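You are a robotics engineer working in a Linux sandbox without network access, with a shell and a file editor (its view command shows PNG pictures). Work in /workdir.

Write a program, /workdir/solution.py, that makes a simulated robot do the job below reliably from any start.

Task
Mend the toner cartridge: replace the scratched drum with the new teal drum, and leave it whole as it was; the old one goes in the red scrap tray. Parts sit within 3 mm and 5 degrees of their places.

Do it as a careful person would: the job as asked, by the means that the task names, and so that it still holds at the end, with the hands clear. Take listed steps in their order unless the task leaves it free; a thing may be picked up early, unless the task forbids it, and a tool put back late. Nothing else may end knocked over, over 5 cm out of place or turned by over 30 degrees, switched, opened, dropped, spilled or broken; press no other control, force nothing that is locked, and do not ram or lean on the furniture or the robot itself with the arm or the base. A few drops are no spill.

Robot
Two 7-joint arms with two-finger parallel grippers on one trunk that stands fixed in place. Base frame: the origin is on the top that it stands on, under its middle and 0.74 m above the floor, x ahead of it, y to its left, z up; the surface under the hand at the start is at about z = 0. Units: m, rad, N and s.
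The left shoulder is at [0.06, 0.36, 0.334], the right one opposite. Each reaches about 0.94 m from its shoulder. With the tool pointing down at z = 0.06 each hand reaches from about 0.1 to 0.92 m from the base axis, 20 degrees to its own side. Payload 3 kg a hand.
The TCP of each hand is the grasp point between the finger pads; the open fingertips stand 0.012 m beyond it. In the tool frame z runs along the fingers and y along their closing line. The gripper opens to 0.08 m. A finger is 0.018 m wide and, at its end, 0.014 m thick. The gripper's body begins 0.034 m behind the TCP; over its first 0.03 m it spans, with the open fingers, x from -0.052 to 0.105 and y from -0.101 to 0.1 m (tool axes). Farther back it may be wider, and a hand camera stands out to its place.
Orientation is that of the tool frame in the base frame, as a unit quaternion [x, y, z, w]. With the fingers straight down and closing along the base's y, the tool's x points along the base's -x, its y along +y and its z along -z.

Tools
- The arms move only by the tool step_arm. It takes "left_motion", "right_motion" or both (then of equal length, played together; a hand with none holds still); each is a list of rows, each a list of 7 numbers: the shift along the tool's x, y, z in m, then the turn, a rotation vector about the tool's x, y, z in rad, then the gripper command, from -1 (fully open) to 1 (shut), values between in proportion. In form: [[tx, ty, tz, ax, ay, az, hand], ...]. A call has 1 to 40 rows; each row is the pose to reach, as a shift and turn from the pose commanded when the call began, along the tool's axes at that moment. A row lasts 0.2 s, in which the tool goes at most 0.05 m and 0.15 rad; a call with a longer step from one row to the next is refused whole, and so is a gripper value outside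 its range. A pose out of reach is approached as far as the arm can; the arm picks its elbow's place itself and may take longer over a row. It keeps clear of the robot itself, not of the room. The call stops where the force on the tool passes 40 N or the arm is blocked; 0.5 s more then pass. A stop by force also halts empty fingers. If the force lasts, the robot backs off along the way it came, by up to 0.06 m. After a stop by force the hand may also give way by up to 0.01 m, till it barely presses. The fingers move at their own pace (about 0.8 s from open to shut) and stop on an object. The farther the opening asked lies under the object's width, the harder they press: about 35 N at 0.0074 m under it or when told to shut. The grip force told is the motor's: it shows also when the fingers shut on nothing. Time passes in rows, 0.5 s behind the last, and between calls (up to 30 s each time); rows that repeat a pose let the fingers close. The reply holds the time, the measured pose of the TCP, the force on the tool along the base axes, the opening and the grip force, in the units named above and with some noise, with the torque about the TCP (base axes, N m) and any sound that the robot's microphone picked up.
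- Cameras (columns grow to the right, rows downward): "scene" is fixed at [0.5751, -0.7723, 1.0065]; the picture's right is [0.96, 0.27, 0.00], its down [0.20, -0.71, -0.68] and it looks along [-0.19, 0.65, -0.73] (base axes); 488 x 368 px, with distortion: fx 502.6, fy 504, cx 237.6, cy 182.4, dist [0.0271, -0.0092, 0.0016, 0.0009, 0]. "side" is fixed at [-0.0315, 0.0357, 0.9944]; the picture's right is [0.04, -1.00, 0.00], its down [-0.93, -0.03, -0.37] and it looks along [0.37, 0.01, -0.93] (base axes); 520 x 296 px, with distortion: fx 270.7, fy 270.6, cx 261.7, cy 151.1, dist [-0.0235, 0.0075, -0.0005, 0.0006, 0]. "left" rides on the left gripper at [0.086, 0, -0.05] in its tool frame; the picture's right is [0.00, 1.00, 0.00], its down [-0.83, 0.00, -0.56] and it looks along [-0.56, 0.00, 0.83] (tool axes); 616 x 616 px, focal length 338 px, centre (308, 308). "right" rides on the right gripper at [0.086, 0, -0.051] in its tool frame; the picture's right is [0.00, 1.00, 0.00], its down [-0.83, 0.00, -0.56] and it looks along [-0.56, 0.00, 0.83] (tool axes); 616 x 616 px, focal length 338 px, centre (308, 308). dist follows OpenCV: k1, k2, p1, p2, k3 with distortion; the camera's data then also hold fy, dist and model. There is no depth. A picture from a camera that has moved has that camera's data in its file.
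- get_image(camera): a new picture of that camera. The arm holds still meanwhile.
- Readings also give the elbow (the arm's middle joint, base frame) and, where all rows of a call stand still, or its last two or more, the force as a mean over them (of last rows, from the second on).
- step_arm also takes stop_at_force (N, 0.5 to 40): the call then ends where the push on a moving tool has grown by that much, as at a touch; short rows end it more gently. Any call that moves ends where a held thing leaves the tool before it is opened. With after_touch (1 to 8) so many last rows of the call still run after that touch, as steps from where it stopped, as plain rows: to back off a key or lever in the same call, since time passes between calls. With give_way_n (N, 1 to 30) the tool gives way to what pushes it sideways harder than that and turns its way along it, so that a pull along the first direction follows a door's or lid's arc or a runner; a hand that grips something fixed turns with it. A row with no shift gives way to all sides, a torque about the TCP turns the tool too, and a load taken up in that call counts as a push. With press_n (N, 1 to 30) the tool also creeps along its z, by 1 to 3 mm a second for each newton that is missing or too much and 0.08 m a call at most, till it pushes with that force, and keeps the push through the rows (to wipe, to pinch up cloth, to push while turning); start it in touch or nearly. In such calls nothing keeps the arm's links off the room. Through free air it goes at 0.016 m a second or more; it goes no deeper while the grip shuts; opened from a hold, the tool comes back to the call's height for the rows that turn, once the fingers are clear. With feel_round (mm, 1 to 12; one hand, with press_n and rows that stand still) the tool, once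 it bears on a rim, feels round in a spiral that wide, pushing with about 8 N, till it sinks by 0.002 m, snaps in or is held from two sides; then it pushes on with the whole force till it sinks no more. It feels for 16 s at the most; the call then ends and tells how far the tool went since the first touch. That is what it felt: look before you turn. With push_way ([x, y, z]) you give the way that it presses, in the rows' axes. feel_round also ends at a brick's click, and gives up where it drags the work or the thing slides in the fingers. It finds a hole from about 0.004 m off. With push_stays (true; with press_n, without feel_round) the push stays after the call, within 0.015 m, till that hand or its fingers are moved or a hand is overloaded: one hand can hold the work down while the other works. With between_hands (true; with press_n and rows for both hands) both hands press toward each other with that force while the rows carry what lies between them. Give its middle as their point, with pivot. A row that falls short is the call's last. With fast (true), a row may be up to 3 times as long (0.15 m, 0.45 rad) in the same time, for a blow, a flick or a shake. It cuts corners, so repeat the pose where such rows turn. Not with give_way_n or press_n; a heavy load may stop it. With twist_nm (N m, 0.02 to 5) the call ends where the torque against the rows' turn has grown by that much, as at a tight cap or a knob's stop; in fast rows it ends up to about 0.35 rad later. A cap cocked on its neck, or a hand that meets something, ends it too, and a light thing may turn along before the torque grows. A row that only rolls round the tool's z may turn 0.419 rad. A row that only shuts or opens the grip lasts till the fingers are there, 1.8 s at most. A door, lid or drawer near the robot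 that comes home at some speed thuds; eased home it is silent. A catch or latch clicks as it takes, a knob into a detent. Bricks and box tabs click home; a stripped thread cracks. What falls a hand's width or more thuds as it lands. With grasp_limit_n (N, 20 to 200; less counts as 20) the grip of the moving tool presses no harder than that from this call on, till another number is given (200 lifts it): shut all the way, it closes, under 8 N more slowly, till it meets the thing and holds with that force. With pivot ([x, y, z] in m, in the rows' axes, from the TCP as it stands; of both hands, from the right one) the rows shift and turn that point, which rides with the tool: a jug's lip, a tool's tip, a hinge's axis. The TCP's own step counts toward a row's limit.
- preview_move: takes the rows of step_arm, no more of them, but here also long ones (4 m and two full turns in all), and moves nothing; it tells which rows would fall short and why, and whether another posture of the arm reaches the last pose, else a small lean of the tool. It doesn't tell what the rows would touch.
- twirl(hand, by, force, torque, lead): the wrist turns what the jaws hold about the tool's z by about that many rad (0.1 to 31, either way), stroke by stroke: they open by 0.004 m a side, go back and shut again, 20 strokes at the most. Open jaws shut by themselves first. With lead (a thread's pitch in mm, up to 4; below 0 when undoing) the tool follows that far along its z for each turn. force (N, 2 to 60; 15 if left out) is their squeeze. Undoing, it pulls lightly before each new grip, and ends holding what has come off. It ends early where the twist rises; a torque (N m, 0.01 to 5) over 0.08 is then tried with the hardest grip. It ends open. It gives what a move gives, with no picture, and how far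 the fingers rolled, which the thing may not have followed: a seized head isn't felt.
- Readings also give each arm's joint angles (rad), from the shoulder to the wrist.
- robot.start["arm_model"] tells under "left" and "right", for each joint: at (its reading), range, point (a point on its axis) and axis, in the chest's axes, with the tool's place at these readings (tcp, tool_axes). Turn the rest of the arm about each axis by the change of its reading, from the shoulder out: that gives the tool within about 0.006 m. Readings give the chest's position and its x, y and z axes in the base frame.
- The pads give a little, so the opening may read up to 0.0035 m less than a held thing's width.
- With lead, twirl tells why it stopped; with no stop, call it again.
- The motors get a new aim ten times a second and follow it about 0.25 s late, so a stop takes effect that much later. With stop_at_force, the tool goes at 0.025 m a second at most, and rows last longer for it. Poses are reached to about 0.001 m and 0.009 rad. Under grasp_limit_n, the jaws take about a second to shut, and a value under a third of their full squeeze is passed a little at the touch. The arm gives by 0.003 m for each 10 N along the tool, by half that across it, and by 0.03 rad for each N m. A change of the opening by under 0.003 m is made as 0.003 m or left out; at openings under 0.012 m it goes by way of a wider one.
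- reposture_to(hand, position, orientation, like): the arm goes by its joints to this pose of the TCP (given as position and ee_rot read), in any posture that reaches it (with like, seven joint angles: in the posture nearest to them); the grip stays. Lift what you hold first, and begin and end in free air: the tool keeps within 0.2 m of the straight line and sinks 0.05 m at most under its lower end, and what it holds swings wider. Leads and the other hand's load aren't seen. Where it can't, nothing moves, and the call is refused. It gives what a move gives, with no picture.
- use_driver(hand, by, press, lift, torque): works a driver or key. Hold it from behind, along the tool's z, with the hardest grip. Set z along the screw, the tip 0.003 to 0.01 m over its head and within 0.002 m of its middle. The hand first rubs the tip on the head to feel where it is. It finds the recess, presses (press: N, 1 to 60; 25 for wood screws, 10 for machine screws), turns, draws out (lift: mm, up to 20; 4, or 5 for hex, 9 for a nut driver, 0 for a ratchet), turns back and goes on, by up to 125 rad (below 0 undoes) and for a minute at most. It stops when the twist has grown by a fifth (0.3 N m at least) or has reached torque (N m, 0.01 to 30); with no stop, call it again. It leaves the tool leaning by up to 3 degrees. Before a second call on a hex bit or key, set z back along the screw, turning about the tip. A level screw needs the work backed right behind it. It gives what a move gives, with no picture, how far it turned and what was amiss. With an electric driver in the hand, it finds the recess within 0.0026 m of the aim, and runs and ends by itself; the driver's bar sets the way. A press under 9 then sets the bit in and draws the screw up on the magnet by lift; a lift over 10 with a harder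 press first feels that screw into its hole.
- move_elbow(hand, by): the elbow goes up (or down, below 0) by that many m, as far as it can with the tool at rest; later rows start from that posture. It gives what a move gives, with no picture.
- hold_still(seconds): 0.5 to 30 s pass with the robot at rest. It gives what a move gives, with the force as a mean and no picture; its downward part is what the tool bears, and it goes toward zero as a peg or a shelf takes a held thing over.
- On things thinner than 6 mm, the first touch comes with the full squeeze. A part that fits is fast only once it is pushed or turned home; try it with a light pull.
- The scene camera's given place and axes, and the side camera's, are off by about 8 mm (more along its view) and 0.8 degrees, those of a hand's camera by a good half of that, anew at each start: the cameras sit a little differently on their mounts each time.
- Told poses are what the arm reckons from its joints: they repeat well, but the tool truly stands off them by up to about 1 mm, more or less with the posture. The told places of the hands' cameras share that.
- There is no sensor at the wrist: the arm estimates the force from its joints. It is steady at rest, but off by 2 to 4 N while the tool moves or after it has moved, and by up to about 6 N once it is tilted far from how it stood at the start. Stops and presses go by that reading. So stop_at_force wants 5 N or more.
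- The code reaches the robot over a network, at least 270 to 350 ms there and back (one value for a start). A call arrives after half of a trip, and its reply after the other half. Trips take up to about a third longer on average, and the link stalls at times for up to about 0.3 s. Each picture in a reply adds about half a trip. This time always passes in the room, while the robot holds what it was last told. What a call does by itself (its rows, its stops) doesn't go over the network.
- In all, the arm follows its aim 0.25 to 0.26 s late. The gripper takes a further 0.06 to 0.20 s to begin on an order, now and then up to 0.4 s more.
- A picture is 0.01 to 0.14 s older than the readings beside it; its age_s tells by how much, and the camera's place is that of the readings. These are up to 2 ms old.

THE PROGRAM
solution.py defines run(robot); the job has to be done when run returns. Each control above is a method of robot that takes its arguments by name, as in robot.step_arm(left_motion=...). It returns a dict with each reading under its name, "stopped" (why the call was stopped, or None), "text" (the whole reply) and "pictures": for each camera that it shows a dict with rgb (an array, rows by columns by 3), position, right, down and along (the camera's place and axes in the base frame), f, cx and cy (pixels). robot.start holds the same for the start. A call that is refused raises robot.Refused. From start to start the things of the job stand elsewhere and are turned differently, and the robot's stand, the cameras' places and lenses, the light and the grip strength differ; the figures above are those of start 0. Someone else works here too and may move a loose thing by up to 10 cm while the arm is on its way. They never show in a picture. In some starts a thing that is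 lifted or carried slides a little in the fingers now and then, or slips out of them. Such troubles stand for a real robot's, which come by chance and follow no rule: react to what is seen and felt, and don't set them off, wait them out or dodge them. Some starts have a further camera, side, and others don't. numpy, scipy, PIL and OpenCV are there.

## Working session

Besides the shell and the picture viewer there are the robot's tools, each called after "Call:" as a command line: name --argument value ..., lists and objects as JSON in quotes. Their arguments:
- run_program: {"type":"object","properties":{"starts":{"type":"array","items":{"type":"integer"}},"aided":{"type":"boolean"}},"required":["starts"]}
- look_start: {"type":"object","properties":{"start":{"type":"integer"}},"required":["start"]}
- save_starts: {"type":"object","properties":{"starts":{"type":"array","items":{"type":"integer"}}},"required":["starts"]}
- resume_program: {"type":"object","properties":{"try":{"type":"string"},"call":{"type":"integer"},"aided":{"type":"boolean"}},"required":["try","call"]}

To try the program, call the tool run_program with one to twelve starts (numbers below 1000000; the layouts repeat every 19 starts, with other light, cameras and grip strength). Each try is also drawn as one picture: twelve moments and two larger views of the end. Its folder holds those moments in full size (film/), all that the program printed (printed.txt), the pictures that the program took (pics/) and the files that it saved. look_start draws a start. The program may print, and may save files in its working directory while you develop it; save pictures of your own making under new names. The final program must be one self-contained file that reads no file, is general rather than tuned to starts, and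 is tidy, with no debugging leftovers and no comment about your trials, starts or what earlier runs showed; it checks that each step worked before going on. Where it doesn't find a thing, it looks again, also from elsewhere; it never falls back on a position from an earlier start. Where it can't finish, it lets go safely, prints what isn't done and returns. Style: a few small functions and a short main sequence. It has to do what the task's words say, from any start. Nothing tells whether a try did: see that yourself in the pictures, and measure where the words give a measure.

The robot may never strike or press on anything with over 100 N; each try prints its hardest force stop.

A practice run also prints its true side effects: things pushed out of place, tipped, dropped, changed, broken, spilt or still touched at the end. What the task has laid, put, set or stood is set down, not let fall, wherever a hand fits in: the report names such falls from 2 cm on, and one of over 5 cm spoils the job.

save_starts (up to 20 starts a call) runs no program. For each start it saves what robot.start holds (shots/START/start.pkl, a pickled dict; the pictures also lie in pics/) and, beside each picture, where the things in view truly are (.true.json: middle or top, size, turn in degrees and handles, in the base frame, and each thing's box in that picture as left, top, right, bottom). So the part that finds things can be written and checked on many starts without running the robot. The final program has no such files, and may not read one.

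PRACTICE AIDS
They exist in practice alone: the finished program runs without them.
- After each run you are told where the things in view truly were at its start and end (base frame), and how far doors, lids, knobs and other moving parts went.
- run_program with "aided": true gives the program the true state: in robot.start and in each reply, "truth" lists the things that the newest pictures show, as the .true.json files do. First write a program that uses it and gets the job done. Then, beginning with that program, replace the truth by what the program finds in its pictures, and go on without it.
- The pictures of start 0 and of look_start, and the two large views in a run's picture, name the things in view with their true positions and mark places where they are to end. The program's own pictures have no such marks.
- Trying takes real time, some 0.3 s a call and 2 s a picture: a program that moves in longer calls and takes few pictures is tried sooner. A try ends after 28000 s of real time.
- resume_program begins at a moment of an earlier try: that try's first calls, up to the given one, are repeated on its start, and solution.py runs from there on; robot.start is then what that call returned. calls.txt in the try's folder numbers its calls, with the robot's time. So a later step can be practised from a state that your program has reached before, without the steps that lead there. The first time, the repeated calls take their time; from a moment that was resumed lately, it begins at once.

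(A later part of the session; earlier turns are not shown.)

Call:
run_program --starts '[0]' --aided true

```text
start 0: the program ran to its end; ended at 99 s after 66 calls; force stops 0; side effects: none; picture: runs/052_start0/film.png
truly, at the start (base frame, m): new teal drum middle [0.338, 0.096, 0.026], turned -84.0 degrees; bearing cap middle [0.198, 0.173, 0.046], turned -90.0 degrees; bearing cap middle [0.198, -0.093, 0.046], turned -90.0 degrees; drum guard middle [0.207, 0.04, 0.057], turned -90.0 degrees; scratched drum middle [0.198, 0.04, 0.034], turned -90.0 degrees; tray top [0.438, 0.04, 0.004], turned -90.0 degrees; cartridge leaflet middle [0.611, 0.096, 0.133], turned -92.0 degrees; key chart middle [0.529, -0.41, 0.133], turned -90.0 degrees; red scrap tray middle [0.438, 0.04, 0.015], turned -90.0 degrees; drum cradle middle [0.338, 0.096, 0.012], turned -84.0 degrees; six key cap middle [0.334, -0.208, 0.014], turned -90.0 degrees; lock key cap middle [0.334, -0.25, 0.014], turned -90.0 degrees
truly, at the end (base frame, m): new teal drum middle [0.338, 0.096, 0.026], turned -84.0 degrees; bearing cap middle [0.198, 0.173, 0.046], turned -90.0 degrees; bearing cap middle [0.198, -0.093, 0.046], turned -90.0 degrees; drum guard middle [0.207, 0.04, 0.057], turned -90.0 degrees; scratched drum middle [0.198, 0.04, 0.034], turned -90.0 degrees; tray top [0.438, 0.04, 0.004], turned -90.0 degrees; refilled toner cartridge middle [0.226, 0.04, 0.025], turned -90.0 degrees; drum cradle middle [0.338, 0.096, 0.012], turned -84.0 degrees; red scrap tray middle [0.438, 0.04, 0.015], turned -90.0 degrees; cartridge leaflet middle [0.611, 0.096, 0.133], turned -92.0 degrees; key chart middle [0.529, -0.41, 0.133], turned -90.0 degrees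; zero key cap middle [0.292, -0.2, 0.014], turned -90.0 degrees; back key cap middle [0.25, -0.208, 0.014], turned -90.0 degrees; six key cap middle [0.334, -0.208, 0.014], turned -90.0 degrees; minus key cap middle [0.292, -0.25, 0.014], turned -90.0 degrees; eight key cap middle [0.25, -0.25, 0.014], turned -90.0 degrees
y 0.008 m and 0.105 rad; another posture of the arm reaches the last pose)
L 0.4 0 0.42 180 t: row 9, 10, 11 (row 9: the arm would meet the other arm; short by 0.024 m and 0.332 rad; another posture of the arm reaches the last pose)
R 0.45 0.05 0.42 0 OK
R 0.45 0.05 0.42 180 OK
L 0.45 0.05 0.42 0 OK
L 0.45 0.05 0.42 -180 OK
L 0.45 0.05 0.42 180 t: row 9, 10, 11 (row 9: the arm would meet the other arm; short by 0.011 m and 0.209 rad; another posture of the arm reaches the last pose)
R 0.35 0.05 0.42 0 OK
R 0.35 0.05 0.42 180 OK
L 0.35 0.05 0.42 0 OK
L 0.35 0.05 0.42 -180 t: row 8, 9, 10, 11 (row 8: the arm would meet the robot's body; short by 0.007 m and 0.105 rad; another posture of the arm reaches the last pose
L 0.35 0.05 0.42 180 t: row 9, 10, 11 (row 9: the arm would meet the other arm; short by 0.005 m and 0.07 rad; another posture of the arm reaches the last pose)
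R at [4.00e-01 0.00e+00 4.19e-01 8.10e-02 4.05e-01 9.00e+01] [ 0.55 -0.36 -0.04  2.61  1.9   1.18 -0.75] [0.0338, -0.3799, 0.6591]
L at [ 4.5200e-01  3.0000e-02  4.1800e-01  3.2400e-01 -0.0000e+00 -8.9838e+01] [ 0.51 -0.26 -0.14  2.52  1.79  1.26 -0.74] [0.0651, 0.371, 0.6601] None []
R at [  0.401  -0.      0.419 180.324   0.    -90.081] [ 2.07 -1.47 -1.49  2.71 -0.63 -0.09 -2.4 ] [0.2819, -0.5961, 0.3719]
L at [ 4.5000e-01  3.0000e-02  4.2000e-01 -4.0400e-01 -2.4400e-01 -9.0404e+01] [ 0.51 -0.26 -0.14  2.52  1.79  1.27 -0.74] [0.065, 0.3709, 0.66] None []
R at [ 4.0000e-01 -0.0000e+00  4.2100e-01 -8.0000e-02 -4.0500e-01  8.9838e+01] [ 0.54 -0.37 -0.03  2.62  1.9   1.17 -0.76] [0.0301, -0.381, 0.6589]
the left hand stopped in row 18 (left hand): the arm was blocked (forearm on something outside); the commanded pose is now the measured one
[ 0.501 -0.4    0.451 -0.     0.115 -0.115]
0.107 0.09 -90 ['t: row 3, 4 (row 3: joint 4 at its end (1 is at th', 'OK', 'OK']
0.107 0.09 90 ['t: row 10, 11 (row 10: the arm would meet the robo', "t: row 10 (row 10: the arm would meet the robot's ", 't: row 9, 10, 11 (row 9: joint 4 at its end (1 is ']
0.157 0.04 -90 ['OK', 'OK', 'OK']
0.157 0.04 90 ['t: row 10, 11 (row 10: the arm would meet the robo', 'OK', 'OK']
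0.157 0.09 -90 ['OK', 'OK', 'OK']
0.157 0.09 90 ["t: row 11 (row 11: the arm would meet the robot's ", 'OK', 'OK']
0.207 0.04 -90 ['OK', 'OK', 'OK']
0.207 0.04 90 ['OK', 'OK', 'OK']
0.207 0.14 -90 ['t: row 2, 3 (row 2: joint 4 at its end (1 is at th', 'OK', 'OK']
0.207 0.14 90 ['OK', 'OK', 't: row 9, 10, 11 (row 9: joint 4 at its end (1 is ']
```

```bash
cd /workdir && cp main.py solution.py; cat runs/052_start0/printed.txt | cut -c1-260 | head -12
```

```text
R 0.4 0 0.42 0 OK
R 0.4 0 0.42 180 OK
L 0.4 0 0.42 0 OK
L 0.4 0 0.42 -180 t: row 9 (row 9: the arm would meet the robot's body; short by 0.008 m and 0.105 rad; another posture of the arm reaches the last pose)
L 0.4 0 0.42 180 t: row 9, 10, 11 (row 9: the arm would meet the other arm; short by 0.024 m and 0.332 rad; another posture of the arm reaches the last pose)
R 0.45 0.05 0.42 0 OK
R 0.45 0.05 0.42 180 OK
L 0.45 0.05 0.42 0 OK
L 0.45 0.05 0.42 -180 OK
L 0.45 0.05 0.42 180 t: row 9, 10, 11 (row 9: the arm would meet the other arm; short by 0.011 m and 0.209 rad; another posture of the arm reaches the last pose)
R 0.35 0.05 0.42 0 OK
R 0.35 0.05 0.42 180 OK
```

```bash
cd /workdir; md5sum main.py solution.py main_v8.py; wc -l main.py; ls runs | tail -20
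```

```text
0f4e4463634003003fb02c07a12375b3  main.py
0f4e4463634003003fb02c07a12375b3  solution.py
0f4e4463634003003fb02c07a12375b3  main_v8.py
768 main.py
047_start312
047_start313
047_start314
047_start317
048_start0
049_start0
050_start400
050_start401
050_start402
050_start403
050_start404
050_start405
050_start406
050_start407
050_start408
050_start409
050_start410
050_start411
051_start402
052_start0
```

```bash
cd /workdir; sed -n 1,420p main.py
```

```text
"""Replace the drum of a toner cartridge.

The right hand looks and handles every part; the left hand holds the cartridge down while a
part is pulled off. A pose is (x, y, z, yaw, lean, roll), in metres and degrees. A thing's x
runs along the drum, and a hand at a thing's pose points down and closes across it.
"""
import itertools
import re
from collections import namedtuple
from contextlib import suppress
from dataclasses import dataclass, replace

import cv2
import numpy as np
from scipy.ndimage import gaussian_filter1d, map_coordinates
from scipy.optimize import least_squares
from scipy.spatial.transform import Rotation as Rot


class Trouble(Exception):
    """A step did not work."""


# ---------------------------------------------------------------- geometry

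DOWN = Rot.from_euler("y", 180, degrees=True)


def frame(pose):
    return Rot.from_euler("ZYX", pose[3:], degrees=True)


def placed(points, pose):
    """Points that are given from a pose, in the base frame."""
    return frame(pose).apply(points) + pose[:3]


def pose_of(place, turn, rough_yaw):
    angles = turn.as_euler("ZYX", degrees=True)
    angles[0] += 360 * round((rough_yaw - angles[0]) / 360)
    return np.r_[place, angles]


def beside(pose, offset):
    """The pose that is shifted along this one's axes, and turned if the offset has angles too."""
    offset = np.r_[offset, 0, 0, 0][:6]
    return pose_of(placed(offset[:3], pose), frame(pose) * frame(offset), pose[3] + offset[3])


def offset_of(pose, origin):
    back = frame(origin).inv()
    return pose_of(back.apply(pose[:3] - origin[:3]), back * frame(pose), pose[3] - origin[3])


def at_height(pose, z):
    return np.r_[pose[:2], z, pose[3:]]


def raised(pose, by):
    return at_height(pose, pose[2] + by)


def apart(a, b):
    return np.linalg.norm(a[:2] - b[:2])


def within(pose, goal, tolerance):
    return np.all(abs(offset_of(pose, goal)[:len(tolerance)]) <= tolerance)


def box(length, width, height):
    return np.array(list(itertools.product((-length / 2, length / 2), (-width / 2, width / 2), (-height, 0))))


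def tube(length, radius):
    turns = np.radians(np.arange(0, 360, 15))
    return np.array([[x, radius * np.cos(a), radius * np.sin(a)] for a in turns for x in (-length / 2, length / 2)])


def spine(thing, pose):
    """Points on the map along the middle of a long thing."""
    return placed(np.outer(np.linspace(-0.45, 0.45, 23), [np.ptp(thing.shape[:, 0]), 0, 0]), pose)[:, :2]


def hand_shape(opening):
    """Points of the fingertips, the gripper's body and its camera."""
    across = opening / 2 + np.array([0, 0.007, 0.014])
    fingers = itertools.product((-0.009, 0, 0.009), [*across, *-across], [-0.012])
    body = itertools.product(np.linspace(-0.03, 0.05, 9), np.linspace(-0.11, 0.11, 23), [0.034, 0.06, 0.09])
    camera = itertools.product(np.linspace(-0.105, -0.035, 8), np.linspace(-0.02, 0.02, 5), [0.034])
    return np.array([*fingers, *body, *camera])


def intrusion(points, blocks):
    """How deep these points reach under the tops of the blocks, each given as (top, length, width)."""
    depths = [-points[:, 2].min()]
    for top, length, width in blocks:
        x, y, z = frame(top).inv().apply(points - top[:3]).T
        depths.append(np.max(-z[(abs(x) < length / 2) & (abs(y) < width / 2)], initial=0))
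    return max(depths)


# ---------------------------------------------------------------- the things

# shape: its corners; levels: the heights between which it may lie; tilts: how far it may lean and roll;
# colour: ranges of hue, saturation and value; cue: what makes it stand out, from red, green and blue;
# marks: how many pixels of another colour may cross it.
Thing = namedtuple("Thing", "name shape levels tilts colour cue marks", defaults=[1])
GUARD = Thing("guard", box(0.2444, 0.0577, 0.0105), (0.005, 0.08), (20, 50),
              ((10, 32), (150, 255), (50, 999)), lambda r, g, b: r - b)
NEW_DRUM = Thing("new drum", tube(0.2256, 0.0116), (0.005, 0.09), (20, 0),
                 ((140, 195), (105, 255), (35, 999)), lambda r, g, b: np.maximum(g - r, 0), 15)
OLD_DRUM = NEW_DRUM._replace(name="old drum", shape=tube(0.2242, 0.011), colour=((70, 160), (25, 105), (35, 999)))
CAP = Thing("cap", box(0.0107, 0.0255, 0), (0.01, 0.08), (30, 30),
            ((-60, 300), (0, 110), (100, 999)), lambda r, g, b: (r + g + b) ** 3 / 3e5)
LABEL = Thing("cartridge", box(0.0845, 0.0246, 0), (0.046, 0.054), (0, 0),
              ((-60, 300), (0, 90), (100, 999)), lambda r, g, b: r + g + b)
TRAY = Thing("scrap tray", box(0.31, 0.084, 0.03), (0.026, 0.034), (0, 0),
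             ((-20, 17), (75, 200), (30, 999)), lambda r, g, b: r - g)

# offset: the hand's from the part; width: between the pads; opening: for coming and going;
# skew: how far the hand stands aside, or is rolled round a drum, to take it. The holds are listed best first.
Hold = namedtuple("Hold", "offset width opening skew", defaults=[(0, 0, 0)])
TAB_HOLDS = [Hold((0, 0, 0.015, 0, lean, 0), 0.0133, 0.035) for lean in (0, -10, 10, -20, 20)]
PLATE_HOLDS = [Hold((x, 0, 0.005, 0, lean, 0), 0.0577, 0.068)
               for x in (0.05, -0.05, 0.09, -0.09, -0.11) for lean in (0, -10, 10, -20)]
CROSS_HOLDS = [Hold((0, 0, 0.016, yaw, lean, 0), 0.048, 0.06) for lean in (0, -15, 15) for yaw in (90, -90)]
GUARD_HOLDS = TAB_HOLDS + PLATE_HOLDS + CROSS_HOLDS
DRUM_HOLDS = [Hold((x, 0, 0.0055), 0.0225, 0.031, (0, y, 0, 0, 0, roll))
              for y, roll in ((0, 0), (0.003, 0), (-0.003, 0), (0, -20), (0, 20), (0, -30), (0, 30))
              for x in (0, 0.025, -0.025, 0.05, -0.05, 0.07, -0.07, 0.09, -0.09)]
CAP_HOLDS = {end: [Hold((0.003 * end, 0, 0.002, 0, lean, 0), 0.0251, 0.032) for lean in leans]
             for end, leans in ((1, (0, -6, -12, 6, 12)), (-1, (6, 12, 0, -6, -12)))}

# Offsets from the cartridge's pose, which is on the table under the middle of its drum.
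LABEL_PLACE = np.array([0, -0.0617, 0.0498])
GUARD_SEAT, DRUM_SEAT = np.array([0, -0.009, 0.052]), np.array([0, 0, 0.034])
CAP_SEAT = {end: (0.133 * end, 0, 0.055) for end in (1, -1)}
CAP_REST = {end: (0.1 * end, -0.0612, 0.068) for end in (1, -1)}

# Blocks in the hand's way: the place of the top (of a loose part: its height with some room), length and width.
HOPPER = (0, -0.059, 0.0498), 0.282, 0.042
CRADLE_SADDLES = (-0.085, 0.085)
BULK = {"guard": [(0.007, 0.245, 0.058), (0.0255, 0.05, 0.016)], "cap": [(0.007, 0.014, 0.028)],
        "old drum": [(0.019, 0.27, 0.025)], "new drum": [(0.019, 0.27, 0.025)]}

# Where the left hand presses on the hopper, clear of the right arm.
GUARD_BRACE = (0.11, -0.056, 0.0498, -54, 45, 17)
CAP_BRACE = {1: (-0.03, -0.049, 0.0498, -115, 50, -20), -1: (0.035, -0.049, 0.0498, -100, 42, -8)}

GUARD_ON_TABLE, DRUM_IN_TRAY = 0.01, (0, 0.005, -0.013)
SEATED, ASIDE = (0.003, 0.003, 0.003), (0.03, 0.036, 0.006)  # how far a part may be from its seat, and from its rest
LEEWAY = np.array([(-0.005, 0, 0, 0, 0, 0), (0.01, 0.015, 0, 0, 0, 0)])  # shifts of a place that must be in reach too
ARM_GIVE = 0.01  # how far the arm yields under the push that snaps a part in
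ATTEMPTS = 12

# Poses for waiting and looking, shifts of the view in a search, and the robot's own feet as (x, y, radius).
PARK = np.array([0.5, 0.4, 0.45, 0, 0, 0])
OVERVIEW = np.array([0.28, 0.08, 0.30, 90, 25, 0])
OVERVIEW_JOINTS = [0.8, 0.12, 0.4, 1.98, -0.2, 1.47, -0.3]
SURVEY = np.array([(0.36, 0.05, 0.28, 0, 15, 0), OVERVIEW, (0.26, 0.05, 0.28, 180, 10, 0),
                   (0.28, 0.0, 0.17, 90, -5, 0), (0.2, 0.08, 0.14, 90, 15, 0), (0.3, 0.25, 0.25, 90, 10, 0)])
SEARCH = ((0, 0, 0), (-0.08, 0, 0.1), (0.08, 0, 0.1), (0, 0.07, 0.04), (0, -0.07, 0.04))
OWN_FEET = ((0.06, 0.36, 0.105), (0.06, -0.36, 0.105), (0, 0, 0.06))


# ---------------------------------------------------------------- seeing

MAP_CORNER, MAP_CELL = np.array([-0.1, -0.35]), 0.001
MAP = MAP_CORNER + MAP_CELL * np.mgrid[:700, :950].T


class View:
    """A picture of the hand camera, with the camera's place corrected for how it sits on its mount."""

    def __init__(self, picture, mount, gain=1):
        axes = np.array([picture["right"], picture["down"], picture["along"]]).T
        self.origin = picture["position"] + axes @ mount[:3]
        self.axes = axes @ Rot.from_rotvec(mount[3:]).as_matrix()
        self.rgb, self.f = np.float32(picture["rgb"] * gain), picture["f"]
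        self.centre = np.array([picture["cx"], picture["cy"]]) - 0.5

    def pixels(self, points):
        seen = (points - self.origin) @ self.axes
        return seen[..., :2] / np.maximum(seen[..., 2:], 1e-3) * self.f + self.centre

    def rays(self, pixels):
        rays = np.c_[(pixels - self.centre) / self.f, np.ones(len(pixels))] @ self.axes.T
        return rays / np.linalg.norm(rays, axis=1, keepdims=True)

    def colours(self, points):
        return cv2.remap(self.rgb, self.pixels(points).astype(np.float32), None, cv2.INTER_LINEAR)


def blur(image, sigma):
    return cv2.GaussianBlur(image, (0, 0), sigma)


def calibrate(pictures):
    """The shift and turn of the camera on its mount at which the rays to common features meet."""
    sift = cv2.SIFT_create(3000, contrastThreshold=0.012)
    features = [sift.detectAndCompute(cv2.cvtColor(p["rgb"], cv2.COLOR_RGB2GRAY), None) for p in pictures]
    pairs = []
    for (i, (keys_a, marks_a)), (j, (keys_b, marks_b)) in itertools.combinations(enumerate(features), 2):
        matches = [m for m, n in cv2.BFMatcher().knnMatch(marks_a, marks_b, k=2) if m.distance < 0.75 * n.distance]
        both = np.array([keys_a[m.queryIdx].pt + keys_b[m.trainIdx].pt for m in matches]).reshape(-1, 4)
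        pairs.append((i, j, both[np.linalg.norm(both[:, :2] - both[:, 2:], axis=1) > 4]))

    def misses(mount):
        views, out = [View(p, mount) for p in pictures], [mount[:3] / 0.01, mount[3:] / 0.02]
        for i, j, both in pairs:
            a, b, base = views[i].rays(both[:, :2]), views[j].rays(both[:, 2:]), views[j].origin - views[i].origin
            across_a, across_b = np.cross(base, a), np.cross(base, b)
            out.append(views[i].f * (across_a * b).sum(1) / np.sqrt((across_a ** 2 + across_b ** 2).sum(1)))
        return np.concatenate(out)

    mount = np.zeros(6)
    for scale in (6, 2, 0.5):
        mount = least_squares(misses, mount, loss="cauchy", f_scale=scale, x_scale=0.01).x
    return mount


def blobs(view, thing):
    """The hulls of the areas that have a thing's colour, taken at ever higher brightness."""
    hsv = cv2.cvtColor(blur(view.rgb, 0.8), cv2.COLOR_RGB2HSV)
    hsv[..., 0], hsv[..., 1] = (hsv[..., 0] + 60) % 360 - 60, hsv[..., 1] * 255
    coloured = cv2.inRange(hsv, *np.array(thing.colour, float).T.copy())
    for floor in range(thing.colour[2][0], 260, 15):
        mask = cv2.morphologyEx(coloured * (hsv[..., 2] > floor), cv2.MORPH_OPEN, np.ones((3, 3)))
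        mask = cv2.morphologyEx(mask, cv2.MORPH_CLOSE, np.ones((thing.marks, thing.marks)))
        for contour in cv2.findContours(mask, cv2.RETR_LIST, cv2.CHAIN_APPROX_SIMPLE)[0]:
            if cv2.contourArea(contour) > 150:
                yield cv2.convexHull(contour)[:, 0]


def patches(views, thing):
    """Rough poses of the patches that have a thing's colour and size, the best first."""
    size, found = np.ptp(thing.shape, axis=0)[:2], []
    for view in views:
        for hull in blobs(view, thing):
            rays = view.rays(hull)
            middle, sides, yaw = cv2.minAreaRect(np.float32(rays[:, :2] / -rays[:, 2:]))
            if (sides[0] > sides[1]) != (size[0] > size[1]):
                sides, yaw = sides[::-1], yaw + 90
            depth = view.origin[2] - np.clip(view.origin[2] - size.max() / max(sides), *thing.levels)
            misfit = np.max(abs(depth * np.array(sides) - size) / (0.005 + 0.15 * size))
            if misfit < 1:
                found.append((misfit, [*(view.origin + depth * np.r_[middle, -1]), yaw % 180, 0, 0]))
    return distinct([np.array(pose) for _, pose in sorted(found)], 0.005)


def distinct(poses, gap):
    kept = []
    for pose in poses:
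        if all(np.linalg.norm((pose - other)[:3]) > gap for other in kept):
            kept.append(pose)
    return kept


def rim(pixels):
    """Points along the hull of these pixels, as weights of the pixels, and the outward normals there."""
    hull = cv2.convexHull(pixels.astype(np.float32), returnPoints=False).ravel()
    weights, normals, unit = [], [], np.eye(len(pixels))
    for a, b in zip(hull, np.roll(hull, -1)):
        side = pixels[b] - pixels[a]
        length = np.linalg.norm(side)
        count = int(min(40, length / 2 + 0.5))
        for share in (np.arange(count) + 0.5) / max(count, 1):
            weights.append((1 - share) * unit[a] + share * unit[b])
            normals.append([side[1] / length, -side[0] / length])
    return np.array(weights), np.array(normals)


def edges(view, thing, pose, reach):
    """Points of a thing's outline, their normals, the strongest edge near each, and whether it is clear."""
    weights, normals = rim(view.pixels(placed(thing.shape, pose)))
    points, steps = weights @ thing.shape, np.arange(-reach - 2, reach + 2.1, 0.25)
    lines = view.pixels(placed(points, pose))[:, None] + steps[:, None] * normals[:, None]
    colours = [map_coordinates(channel, lines.T, order=1, cval=np.nan).T for channel in view.rgb.T]
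    falls = np.nan_to_num(-gaussian_filter1d(thing.cue(*colours), 3, order=1, axis=1))[:, 8:-8]
    clear = falls.max(1) > max(0.2, 0.3 * np.percentile(falls.max(1), 75))
    return points, normals, lines[np.arange(len(lines)), falls.argmax(1) + 8], clear


def outline(views, thing, pose, tilts, ends=min):
    """Fit a thing's outline to the edges in the pictures: how well its ends and sides fit, and its pose."""
    play = np.array([0.008, 0.008, min(0.01, np.ptp(thing.levels)), 5, *np.multiply(tilts, 0.4)]) + 1e-6
    for reach in (14, 8, 4, 2):
        seen = [edges(view, thing, pose, reach) for view in views]

        def misses(trial):
            return np.concatenate([((view.pixels(placed(points, trial)) - edge) * normals).sum(1) * clear
                                   for view, (points, normals, edge, clear) in zip(views, seen)])

        bounds = pose - play, pose + play
        pose = least_squares(misses, pose, bounds=bounds, loss="cauchy", f_scale=reach / 5, x_scale=play).x
    points, _, _, clear = map(np.concatenate, zip(*seen))
    fits, side = clear & (abs(misses(pose)) < 1.3), np.trunc(points[:, 0] / thing.shape[:, 0].max() * 1.001)
    near_end, sides, far_end = (fits[side == k].sum() / max(1, (side == k).sum()) for k in (-1, 0, 1))
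    return min(sides, ends(near_end, far_end)), pose


def find(views, thing, near):
    """The exact pose of a thing near a rough one: flat if that fits, else tilted, else with one end hidden; or None."""
    roughs = [pose for pose in patches(views, thing) if apart(pose, near) < 0.13][:12]
    long = np.ptp(thing.shape[:, 0]) > 0.2
    stages = ((0, 0), min, 0.7), (thing.tilts, min, 0.45), (thing.tilts, max if long else min, 0.55)
    for tilts, ends, enough in stages:
        fits = [outline(views, thing, rough, tilts, ends) for rough in roughs]
        fit, pose = max(fits, key=lambda fitted: fitted[0], default=(0, None))
        if fit > enough:
            pose[3] += 180 * round((near[3] - pose[3]) / 180)
            return pose
    return None


def bare_table(views, level):
    """A mask of the map where the table is bare: grey, without edges, and of the same grain in two views."""
    grains = []
    for view in views:
        plan = blur(view.colours(np.dstack([MAP, np.full(MAP.shape[:2], level)])), 1.5) + 1
        light = np.log(plan.mean(2))
        plain = (np.hypot(*np.gradient(light)) < 0.035) & (plan.min(2) > np.maximum(30, 0.65 * plan.max(2)))
        plain = cv2.morphologyEx(plain.astype(np.uint8), cv2.MORPH_OPEN, np.ones((15, 15)))
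        grain = np.clip(light - blur(light, 3), -0.02, 0.02) * plain
        grains.append((grain / np.sqrt(blur(grain ** 2, 10) + 1e-6), plain > 0))
    return np.any([(blur(a * b, 10) > 0.45) & plain_a & plain_b
                   for (a, plain_a), (b, plain_b) in itertools.combinations(grains, 2)], axis=0)


def free_places(views, taken, near):
    """Poses with room for the guard on the bare table, outside the taken (pose, length, width), the best first."""
    free = np.any([bare_table(views, level) for level in (-0.002, 0, 0.002)], axis=0).astype(np.uint8)
    for pose, length, width in taken:
        corners = (placed(box(length, width, 0), pose)[:, :2] - MAP_CORNER) / MAP_CELL
        cv2.fillConvexPoly(free, cv2.convexHull(corners.astype(np.int32)), 0)
    for x, y, radius in OWN_FEET:
        free[np.linalg.norm(MAP.clip(max=[1, 0.36]) - [x, y], axis=2) < radius] = 0
    room = cv2.distanceTransform(free, cv2.DIST_L2, 3) * MAP_CELL
    poses = np.array([(x, y, GUARD_ON_TABLE, yaw, 0, 0) for x in np.arange(0.04, 0.34, 0.005)
                      for y in np.arange(-0.2, 0.43, 0.01) for yaw in range(75, 181, 15)])
    cells = np.array([(spine(GUARD, pose) - MAP_CORNER) / MAP_CELL for pose in poses]).astype(int)
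    gaps = room[cells[..., 1], cells[..., 0]].min(1) - 0.031
    ways = np.linalg.norm(poses[:, :2] - near[:2], axis=1)
    merit = np.minimum(gaps, 0.012) - 0.05 * ways - abs(poses[:, 3] - 90) / 1e4
    return distinct(poses[[i for i in np.argsort(-merit) if gaps[i] > 0.003]], 0.025)


# ---------------------------------------------------------------- moving

class Hand:
    def __init__(self, robot, side):
        self.robot, self.side, self.pose = robot, side, np.zeros(6)
        self.width, self.load = 0.08, None
        self.read(robot.start)

    def read(self, reply):
        """Take in the readings, keep track of the held part and notice when it is gone."""
        self.reply, self.opening = reply, reply[self.side + "_opening"]
        turn = Rot.from_quat(reply[self.side + "_ee_rot"]) * DOWN
        self.pose = pose_of(reply[self.side + "_position"], turn, self.pose[3])
        if self.load:
            part = self.load
            part.pose = beside(self.pose, offset_of(np.zeros(6), part.hold.offset))
            if self.opening < part.hold.width - 0.006:
                self.load = None
                raise Trouble(f"the {part.thing.name} slipped out of the fingers")

    def steps(self, way, step=0.041, turn=7.1):
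        poses = [self.pose]
        for pose in way:
            change = pose - poses[-1]
            count = int(max(np.linalg.norm(change[:3]) / step, np.linalg.norm(change[3:]) / turn)) + 1
            poses.extend(np.linspace(poses[-1], pose, count + 1)[1:])
        return poses[1:]

    def motion(self, poses):
        back, grip = (frame(self.pose) * DOWN).inv(), 1 - self.width / 0.04
        rows = [[*back.apply((p - self.pose)[:3]), *(back * frame(p) * DOWN).as_rotvec(), grip] for p in poses]
        return {self.side + "_motion": np.array(rows).tolist()}

    def play(self, poses, **options):
        """Go through the poses, a row each, and return what the robot told; a row a little short is passed."""
        told = ""
        while poses:
            self.read(self.robot.step_arm(**self.motion(poses[:40]), **options))
            stop, told = self.reply["stopped"] or "", told + self.reply["text"]
            short = re.search(r"row (\d+): [^)]*short by ([\d.]+) m", self.reply["text"])
            if "left the tool" in stop:
                done = int(re.search(r"row (\d+)", stop)[1]) - 1
            elif stop and "stop_at_force" not in options:
                raise Trouble(f"the {self.side} hand {stop}")
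            elif stop or (short and float(short[2]) > 0.004):
                break
            else:
                done = int(short[1]) if short else 40
            poses = self.steps(poses[done:])
        return told

    def reaches(self, *way):
        poses = self.steps(way, 0.04, 15)
        return "every row is in reach" in self.robot.preview_move(**self.motion(poses[-40:]))["text"]

    def move(self, *way, step=0.04):
        return self.play(self.steps(way, step, 7))

    def travel(self, pose, height):
        """Up to that height, levelling a load, across, and on to the pose; far ways lead through the open middle."""
        up, via = at_height(self.pose, max(height, self.pose[2])), [pose]
        if self.load:
            up[4:] = pose[4:]
        past_other_arm = max(pose[1], self.pose[1]) > 0.28 and apart(pose, self.pose) > 0.12
        if height < 0.25 and (abs(pose[3] - self.pose[3]) > 30 or past_other_arm):
            via = [np.array([0.28, 0.1, 0, yaw, 0, 0]) for yaw in (self.pose[3], pose[3])] + via
        self.move(up, *(at_height(p, max(height, pose[2])) for p in via), pose)

    def hover(self, pose, height):
        """Come to a pose from above, in two goes: the second takes out what the first left over."""
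        self.travel(raised(pose, 0.01), height)
        if apart(self.pose, pose) < 0.02:
```

```bash
cd /workdir; sed -n 420,768p main.py
```

```text
        if apart(self.pose, pose) < 0.02:
            self.move(pose, step=0.004)
        if np.linalg.norm((self.pose - pose)[:3]) > 0.003:
            raise Trouble(f"the {self.side} hand cannot reach its place")

    def feel(self, start, pose, force=6, step=0.0015):
        """Go slowly along the line between two poses, unless something pushes back first."""
        count = int(np.linalg.norm((pose - start)[:3]) / step) + 2
        return self.play(list(np.linspace(start, pose, count)[1:]), stop_at_force=force)

    def jaws(self, width):
        self.width, self.load = width, None
        self.play([self.pose] * 4)

    def release(self, opening):
        self.jaws(opening)
        self.move(beside(self.pose, (0, 0, 0.04)), step=0.015)

    def reposture(self, pose, joints):
        with suppress(self.robot.Refused):
            place, turn = pose[:3].tolist(), (frame(pose) * DOWN).as_quat().tolist()
            self.read(self.robot.reposture_to(hand=self.side, position=place, orientation=turn, like=joints))


# ---------------------------------------------------------------- the job

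@dataclass(eq=False)
class Part:
    thing: Thing
    holds: list
    carry: float  # the hand's height while it is carried
    seat: tuple
    rest: callable  # gives its pose outside the cartridge
    brace: tuple = None  # only for parts that snap in
    fast: bool = True  # whether it is fixed in the cartridge now
    pose: np.ndarray = None
    hold: Hold = None


class Job:
    def __init__(self, robot):
        self.robot, self.left, self.right = robot, Hand(robot, "left"), Hand(robot, "right")
        self.guard = Part(GUARD, GUARD_HOLDS, 0.1, GUARD_SEAT, lambda: self.free_place, GUARD_BRACE)
        self.old = Part(OLD_DRUM, DRUM_HOLDS, 0.105, DRUM_SEAT, lambda: beside(self.tray, DRUM_IN_TRAY))
        self.new = Part(NEW_DRUM, DRUM_HOLDS, 0.105, DRUM_SEAT, lambda: self.spare, fast=False)
        self.caps = [Part(CAP, CAP_HOLDS[end], 0.085, CAP_SEAT[end], lambda end=end: beside(self.body, CAP_REST[end]),
                          CAP_BRACE[end]) for end in (-1, 1)]
        self.parts = [self.guard, *self.caps, self.old, self.new]
        self.survey_shifts, self.tried = itertools.cycle(SEARCH), []

    def rise(self):
        for hand in (self.left, self.right):
            hand.move(at_height(hand.pose, 0.4))
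        self.left.width = 0
        self.left.move(PARK)

    def picture(self, pose, height):
        self.right.travel(pose, height)
        return self.robot.get_image(camera="right")["pictures"]["right"]

    def look_around(self):
        """Pictures of the whole table, each time from other places."""
        shift = np.r_[next(self.survey_shifts), 0, 0, 0] / 2
        return [self.picture(pose + shift, self.right.pose[2]) for pose in SURVEY]

    def survey(self):
        """Calibrate the hand camera, and find the cartridge, the tray and the new drum."""
        pictures = self.look_around()
        self.mount = calibrate(pictures)
        self.gain = 120 / np.median([p["rgb"] for p in pictures], axis=(0, 1, 2))
        self.views = [View(p, self.mount, self.gain) for p in pictures]
        self.body, self.tray = beside(self.glimpse(GUARD), -GUARD_SEAT), self.glimpse(TRAY)
        self.mount[2] += self.locate(LABEL, beside(self.body, LABEL_PLACE))[2] - LABEL_PLACE[2]
        self.new.pose = self.spare = self.locate(NEW_DRUM, self.glimpse(NEW_DRUM))
        self.home = self.find_cartridge()
        self.work_place = self.within_reach(self.home)
        return True

    def within_reach(self, body):
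        """The nearest pose of the cartridge at which its far cap is well in reach."""
        for shift in (0, -0.025, -0.045, -0.06):
            beyond = beside(body, np.add(CAP_SEAT[1], (shift + 0.013, 0, 0)))
            if self.right.reaches(at_height(beyond, 0.12), beyond):
                break
        return beside(body, (shift, 0, 0))

    def choose_place(self):
        """Choose a bare place on the table to lay the guard on, if possible one where its tab is well in reach."""
        taken = [(beside(body, (0, -0.028, 0)), 0.29, 0.11) for body in (self.home, self.work_place)]
        places = free_places(self.views, taken + [(self.tray, 0.315, 0.09), (self.spare, 0.27, 0.06)], self.home)
        for holds, self.free_place in itertools.product((TAB_HOLDS[:2], GUARD_HOLDS), places):
            guard = replace(self.guard, holds=holds)
            if all(any(self.holds(guard, self.free_place + shift, guard.pose)) for shift in LEEWAY):
                return True
        self.views = self.views[-len(SURVEY):] + [View(p, self.mount, self.gain) for p in self.look_around()]
        raise Trouble("there is no free place for the guard")

    def glimpse(self, thing):
        for pose in patches(self.views, thing):
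            return pose
        raise Trouble(f"the {thing.name} is not to be seen")

    def look(self, thing, near, search=(0, 0, 0)):
        """Two views of a place, from side by side above it."""
        self.right.width = 0.08
        ahead = 0.075 - 0.35 * np.ptp(thing.shape[:, 0])
        middle = beside(np.r_[near[:2], 0.175, near[3], 0, 0], np.add(search, (ahead, 0, 0)))
        middle[0] = np.clip(middle[0], 0.19 if middle[1] < 0.27 else 0.29, 0.42)
        poses = [beside(middle, (0, y, 0, 0, 10, 0)) for y in (0.03, -0.03)]
        return [View(self.picture(pose, 0.13), self.mount, self.gain) for pose in poses]

    def locate(self, thing, near):
        """The exact pose of a thing, seen from right above it; if it is gone, it is searched for."""
        for search in SEARCH:
            pose = find(self.look(thing, near, search), thing, near)
            if pose is not None and (any(search) or apart(pose, near) > 0.03):
                pose = find(self.look(thing, pose), thing, pose)
            if pose is not None:
                return pose
        raise Trouble(f"the {thing.name} is not to be found")

    def find_cartridge(self):
        self.body = at_height(beside(self.locate(LABEL, beside(self.body, LABEL_PLACE)), -LABEL_PLACE), 0)
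        for part in self.parts:
            if part.fast:
                part.pose = beside(self.body, part.seat)
        return self.body

    def is_seated(self, part):
        return within(part.pose, beside(self.body, part.seat), SEATED)

    def obstacles(self, but):
        """The blocks that the hand has to keep clear of while it handles a part."""
        blocks = [(beside(self.body, HOPPER[0]), *HOPPER[1:])]
        blocks += [(beside(self.tray, (0, y, 0)), 0.31, 0.008) for y in (-0.041, 0.041)]
        blocks += [(beside(self.spare, (x, 0, -0.002)), 0.022, 0.05) for x in CRADLE_SADDLES]
        loose = [part for part in self.parts if part is not but and not self.is_seated(part)]
        return blocks + [(beside(part.pose, (0, 0, top)), *size)
                         for part in loose for top, *size in BULK[part.thing.name]]

    def holds(self, part, start, goal):
        """The holds that are in reach and clear of other things at both poses; those that graze one come last."""
        blocks, choice = self.obstacles(part), []
        for hold in part.holds:
            ends = beside(beside(start, hold.skew), hold.offset), beside(goal, hold.offset)
            taking, leaving = (intrusion(placed(hand_shape(hold.opening), pose), blocks) for pose in ends)
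            if taking < (0.003 if part.fast else 0.008) and leaving < 0.003:
                choice.append((round(max(taking, leaving) / 0.002), hold, ends))
        for _, hold, ends in sorted(choice, key=lambda option: option[0]):
            if all(self.right.reaches(at_height(pose, 0.12), pose, raised(pose + LEEWAY[0] * 0.6, -give))
                   for pose, give in zip(ends, (0, ARM_GIVE if part.brace else 0))):
                yield hold

    def grasp(self, part, goal):
        """Take hold of a part, if it can be brought to the goal; each new try at one place takes the next hold."""
        hand, holds = self.right, itertools.cycle(self.holds(part, part.pose, goal))
        hold = next(itertools.islice(holds, sum(apart(part.pose, place) < 0.008 for place in self.tried), None), None)
        if hold is None:
            return False
        self.tried.append(part.pose)
        pose, hand.width = beside(beside(part.pose, hold.skew), hold.offset), hold.opening
        above = beside(pose, (0, 0, 0.022))
        hand.hover(above, 0.11)
        hand.feel(above, pose, 12, 0.003)
        if hand.pose[2] < pose[2] + 0.005:
            hand.jaws(0)
        if abs(hand.opening - hold.width) > 0.003:
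            hand.release(hold.opening)
            raise Trouble(f"the fingers missed the {part.thing.name}")
        error = offset_of(hand.pose, pose) * [1, 0, 1, 0, 1, 0]
        part.hold = hold._replace(offset=beside(np.r_[hold.offset, 0, 0, 0][:6], error))
        return True

    def drag_out(self, drum, goal):
        """Drag a drum along its axis under the fingertips, out of a gap that is too narrow to grip it in."""
        hand, blocks = self.right, self.obstacles(drum)
        back, forth = -0.08 - offset_of(drum.pose, self.home)[0], 0.11 - offset_of(drum.pose, self.body)[0]
        by = np.clip(back if any(self.holds(drum, beside(drum.pose, (back, 0, 0)), goal)) else forth, -0.1, 0.1)
        strokes = [[beside(drum.pose, (x - 0.01, y, 0.0235)) for x in (-by / 2, 0, by / 2)]
                   for y in (0, 0.004, -0.004, 0.007, -0.007)]
        shut = hand_shape(0.002)
        start, _, end = min(strokes, key=lambda way: max(0, *(intrusion(placed(shut, p), blocks) for p in way)))
        hand.width = 0
        hand.hover(raised(start, 0.018), 0.11)
        hand.feel(raised(start, 0.018), raised(start, -0.008))
        hand.play(hand.steps([hand.pose + end - start], 0.004), press_n=6)
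        hand.move(raised(hand.pose, 0.04))
        drum.pose = drum.pose + end - start

    def way_to_brace(self, part):
        """A pose above a spot on the hopper that the left hand can reach beside the right one, and the way there."""
        for shift in (0, -0.008, -0.016):
            over = raised(beside(beside(beside(self.body, (0, shift, 0)), part.brace), (0, 0, 0.012)), 0.024)
            back = beside(over, (0, 0, 0.13))
            if self.left.reaches(at_height(back, 0.32), back, over, raised(over, -0.02)):
                return over, [at_height(back, 0.32), back]
        raise Trouble("the left hand cannot reach the cartridge")

    def pull_off(self, part):
        """Pull the held part out of its seat while the left hand holds the cartridge down."""
        left, right, (over, way) = self.left, self.right, self.way_to_brace(part)
        try:
            left.move(*way)
            left.feel(way[-1], over, 15, 0.005)
            if left.reply["stopped"]:
                raise Trouble("something is in the left hand's way")
            way.append(over)
            left.feel(over, raised(over, -0.026))
            down = (frame(left.pose) * DOWN).inv().apply([0, 0, -1]).tolist()
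            left.play([left.pose] * 8, press_n=25, push_stays=True, push_way=down)
            told = right.feel(right.pose, raised(right.pose, 0.014), 35, 0.002)
            if right.reply["stopped"] and "pop" not in told:
                raise Trouble(f"the {part.thing.name} does not come off")
            right.load, part.fast = part, False
        finally:
            left.move(*way[::-1], PARK)
        right.read(left.reply)

    def lift(self, part):
        """Lift a loose part; a long one is first drawn out from under the bulge of an arm's foot."""
        hand, part.fast = self.right, False
        hand.load = part
        for x, y, radius in OWN_FEET[:2]:
            away = min(spine(part.thing, part.pose) - [x, y], key=np.linalg.norm)
            lack = radius + 0.03 - np.linalg.norm(away)
            if lack > 0.005 and part.thing is not CAP:
                hand.move(hand.pose + np.r_[lack * away / np.linalg.norm(away), 0.002, 0, 0, 0], step=0.008)
        hand.move(raised(hand.pose, 0.025), step=0.005)

    def set_down(self, part, goal, force=6):
        """Lower the held part until it bears: what was told, and how far above its goal it stopped."""
        hand, pose = self.right, beside(goal, part.hold.offset)
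        hand.hover(raised(pose, 0.018), part.carry)
        told = hand.feel(raised(pose, 0.018), raised(pose, -0.0004 * force - 0.004), force)
        if not hand.reply["stopped"]:
            raise Trouble(f"nothing bears the {part.thing.name}")
        return told, hand.pose[2] - pose[2]

    def push_home(self, part, seat):
        """Put the held part into its seat, till it snaps in or lies low; as long as it lands on a rim, try close by."""
        for x, y in sorted(itertools.product((0, 0.002, -0.002), (0, 0.0025, -0.0025)), key=np.linalg.norm):
            told, proud = self.set_down(part, beside(seat, (x, y, 0)), 30 if part.brace else 6)
            part.fast = "snap" in told
            if part.fast or (not part.brace and proud < 0.004):
                return
            if proud < -0.003:
                break
        raise Trouble(f"the {part.thing.name} does not go into its seat")

    def free_hand(self):
        """Put what the right hand carries down, at its rest or else right below, and let go."""
        hand = self.right
        try:
            if hand.load:
                self.set_down(hand.load, hand.load.rest())
        except Trouble:
            if hand.load:
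                hand.feel(hand.pose, at_height(hand.pose, 0.013))
        if hand.width == 0 and hand.opening > 0.005:
            hand.release(min(hand.opening + 0.008, 0.08))

    def is_there(self, part, to_seat):
        """Look where a part and its goal are, and tell whether it is in its seat, or at its rest."""
        if part is self.old:
            self.tray = self.locate(TRAY, self.tray)
        if not part.fast:
            part.pose = self.locate(part.thing, part.pose)
        if part is self.new and not part.hold:
            self.spare = part.pose
        if not to_seat and within(part.pose, part.rest(), ASIDE):
            return True
        from_label = np.linalg.norm(spine(part.thing, part.pose) - placed(LABEL_PLACE, self.body)[:2], axis=1).min()
        if part.pose[2] < 0.055 or from_label > 0.045:
            self.find_cartridge()
        return to_seat and (part.fast or not part.brace) and self.is_seated(part)

    def bring(self, part, to_seat):
        """Move a part to its seat or its rest, unless it is there; by way of its rest if the hold has to change."""
        if self.is_there(part, to_seat):
            return True
        seat = beside(self.body, part.seat)
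        goal = seat if to_seat else part.rest()
        if not self.grasp(part, goal):
            goal = part.rest()
            if not to_seat or not self.grasp(part, goal):
                if not part.brace and part.pose[2] < 0.025:
                    self.drag_out(part, goal)
                raise Trouble(f"the {part.thing.name} lies where it cannot be gripped")
        (self.pull_off if part.brace and self.is_seated(part) else self.lift)(part)
        (self.push_home if goal is seat else self.set_down)(part, goal)
        self.right.release(part.hold.opening)
        return part.fast

    def slide(self, drum, goal):
        """Look where the cartridge is: if it is not yet at the goal, slide it there by the drum that its caps hold."""
        drum.fast = True
        if apart(self.find_cartridge(), goal) < 0.01:
            return True
        if not self.grasp(drum, beside(goal, DRUM_SEAT)):
            raise Trouble("the cartridge is out of reach")
        self.right.move(self.right.pose + goal - self.body, step=0.004)
        self.right.release(drum.hold.opening)
        self.body = goal
        return False

    def withdraw(self):
        """Take both hands clear; the right arm takes its usual posture, which drifts in work close to the trunk."""
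        if apart(self.left.pose, PARK) > 0.05:
            self.left.move(at_height(self.left.pose, PARK[2]), PARK)
        self.right.travel(OVERVIEW, 0.13)
        if apart(self.right.pose, OVERVIEW) > 0.02:
            self.right.move(OVERVIEW)
        self.right.reposture(OVERVIEW, OVERVIEW_JOINTS)

    def insist(self, step):
        """Repeat a step, each time from the overview with empty hands, until it finds its work done."""
        self.tried.clear()
        for _ in range(ATTEMPTS):
            try:
                self.free_hand()
                self.withdraw()
                if step():
                    return True
            except (Trouble, ValueError, cv2.error, self.robot.Refused) as trouble:
                print("Trying again:", trouble)
        return False


def run(robot):
    job = Job(robot)
    steps = {
        "find the things": job.survey,
        "choose a place for the guard": job.choose_place,
        "take the guard off": lambda: job.bring(job.guard, to_seat=False),
        "slide the cartridge into reach": lambda: job.slide(job.old, job.work_place),
        "take the right cap off": lambda: job.bring(job.caps[0], to_seat=False),
        "take the left cap off": lambda: job.bring(job.caps[1], to_seat=False),
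        "put the old drum in the scrap tray": lambda: job.bring(job.old, to_seat=False),
        "put the new drum in": lambda: job.bring(job.new, to_seat=True),
        "put the left cap on": lambda: job.bring(job.caps[1], to_seat=True),
        "put the right cap on": lambda: job.bring(job.caps[0], to_seat=True),
        "slide the cartridge back": lambda: job.slide(job.new, job.home),
        "put the guard on": lambda: job.bring(job.guard, to_seat=True),
    }
    with suppress(Trouble):
        job.rise()
    undone = list(itertools.dropwhile(lambda name: job.insist(steps[name]), steps))
    job.insist(lambda: True)
    print("Not done: " + "; ".join(undone) if undone else "The cartridge is mended.")
```

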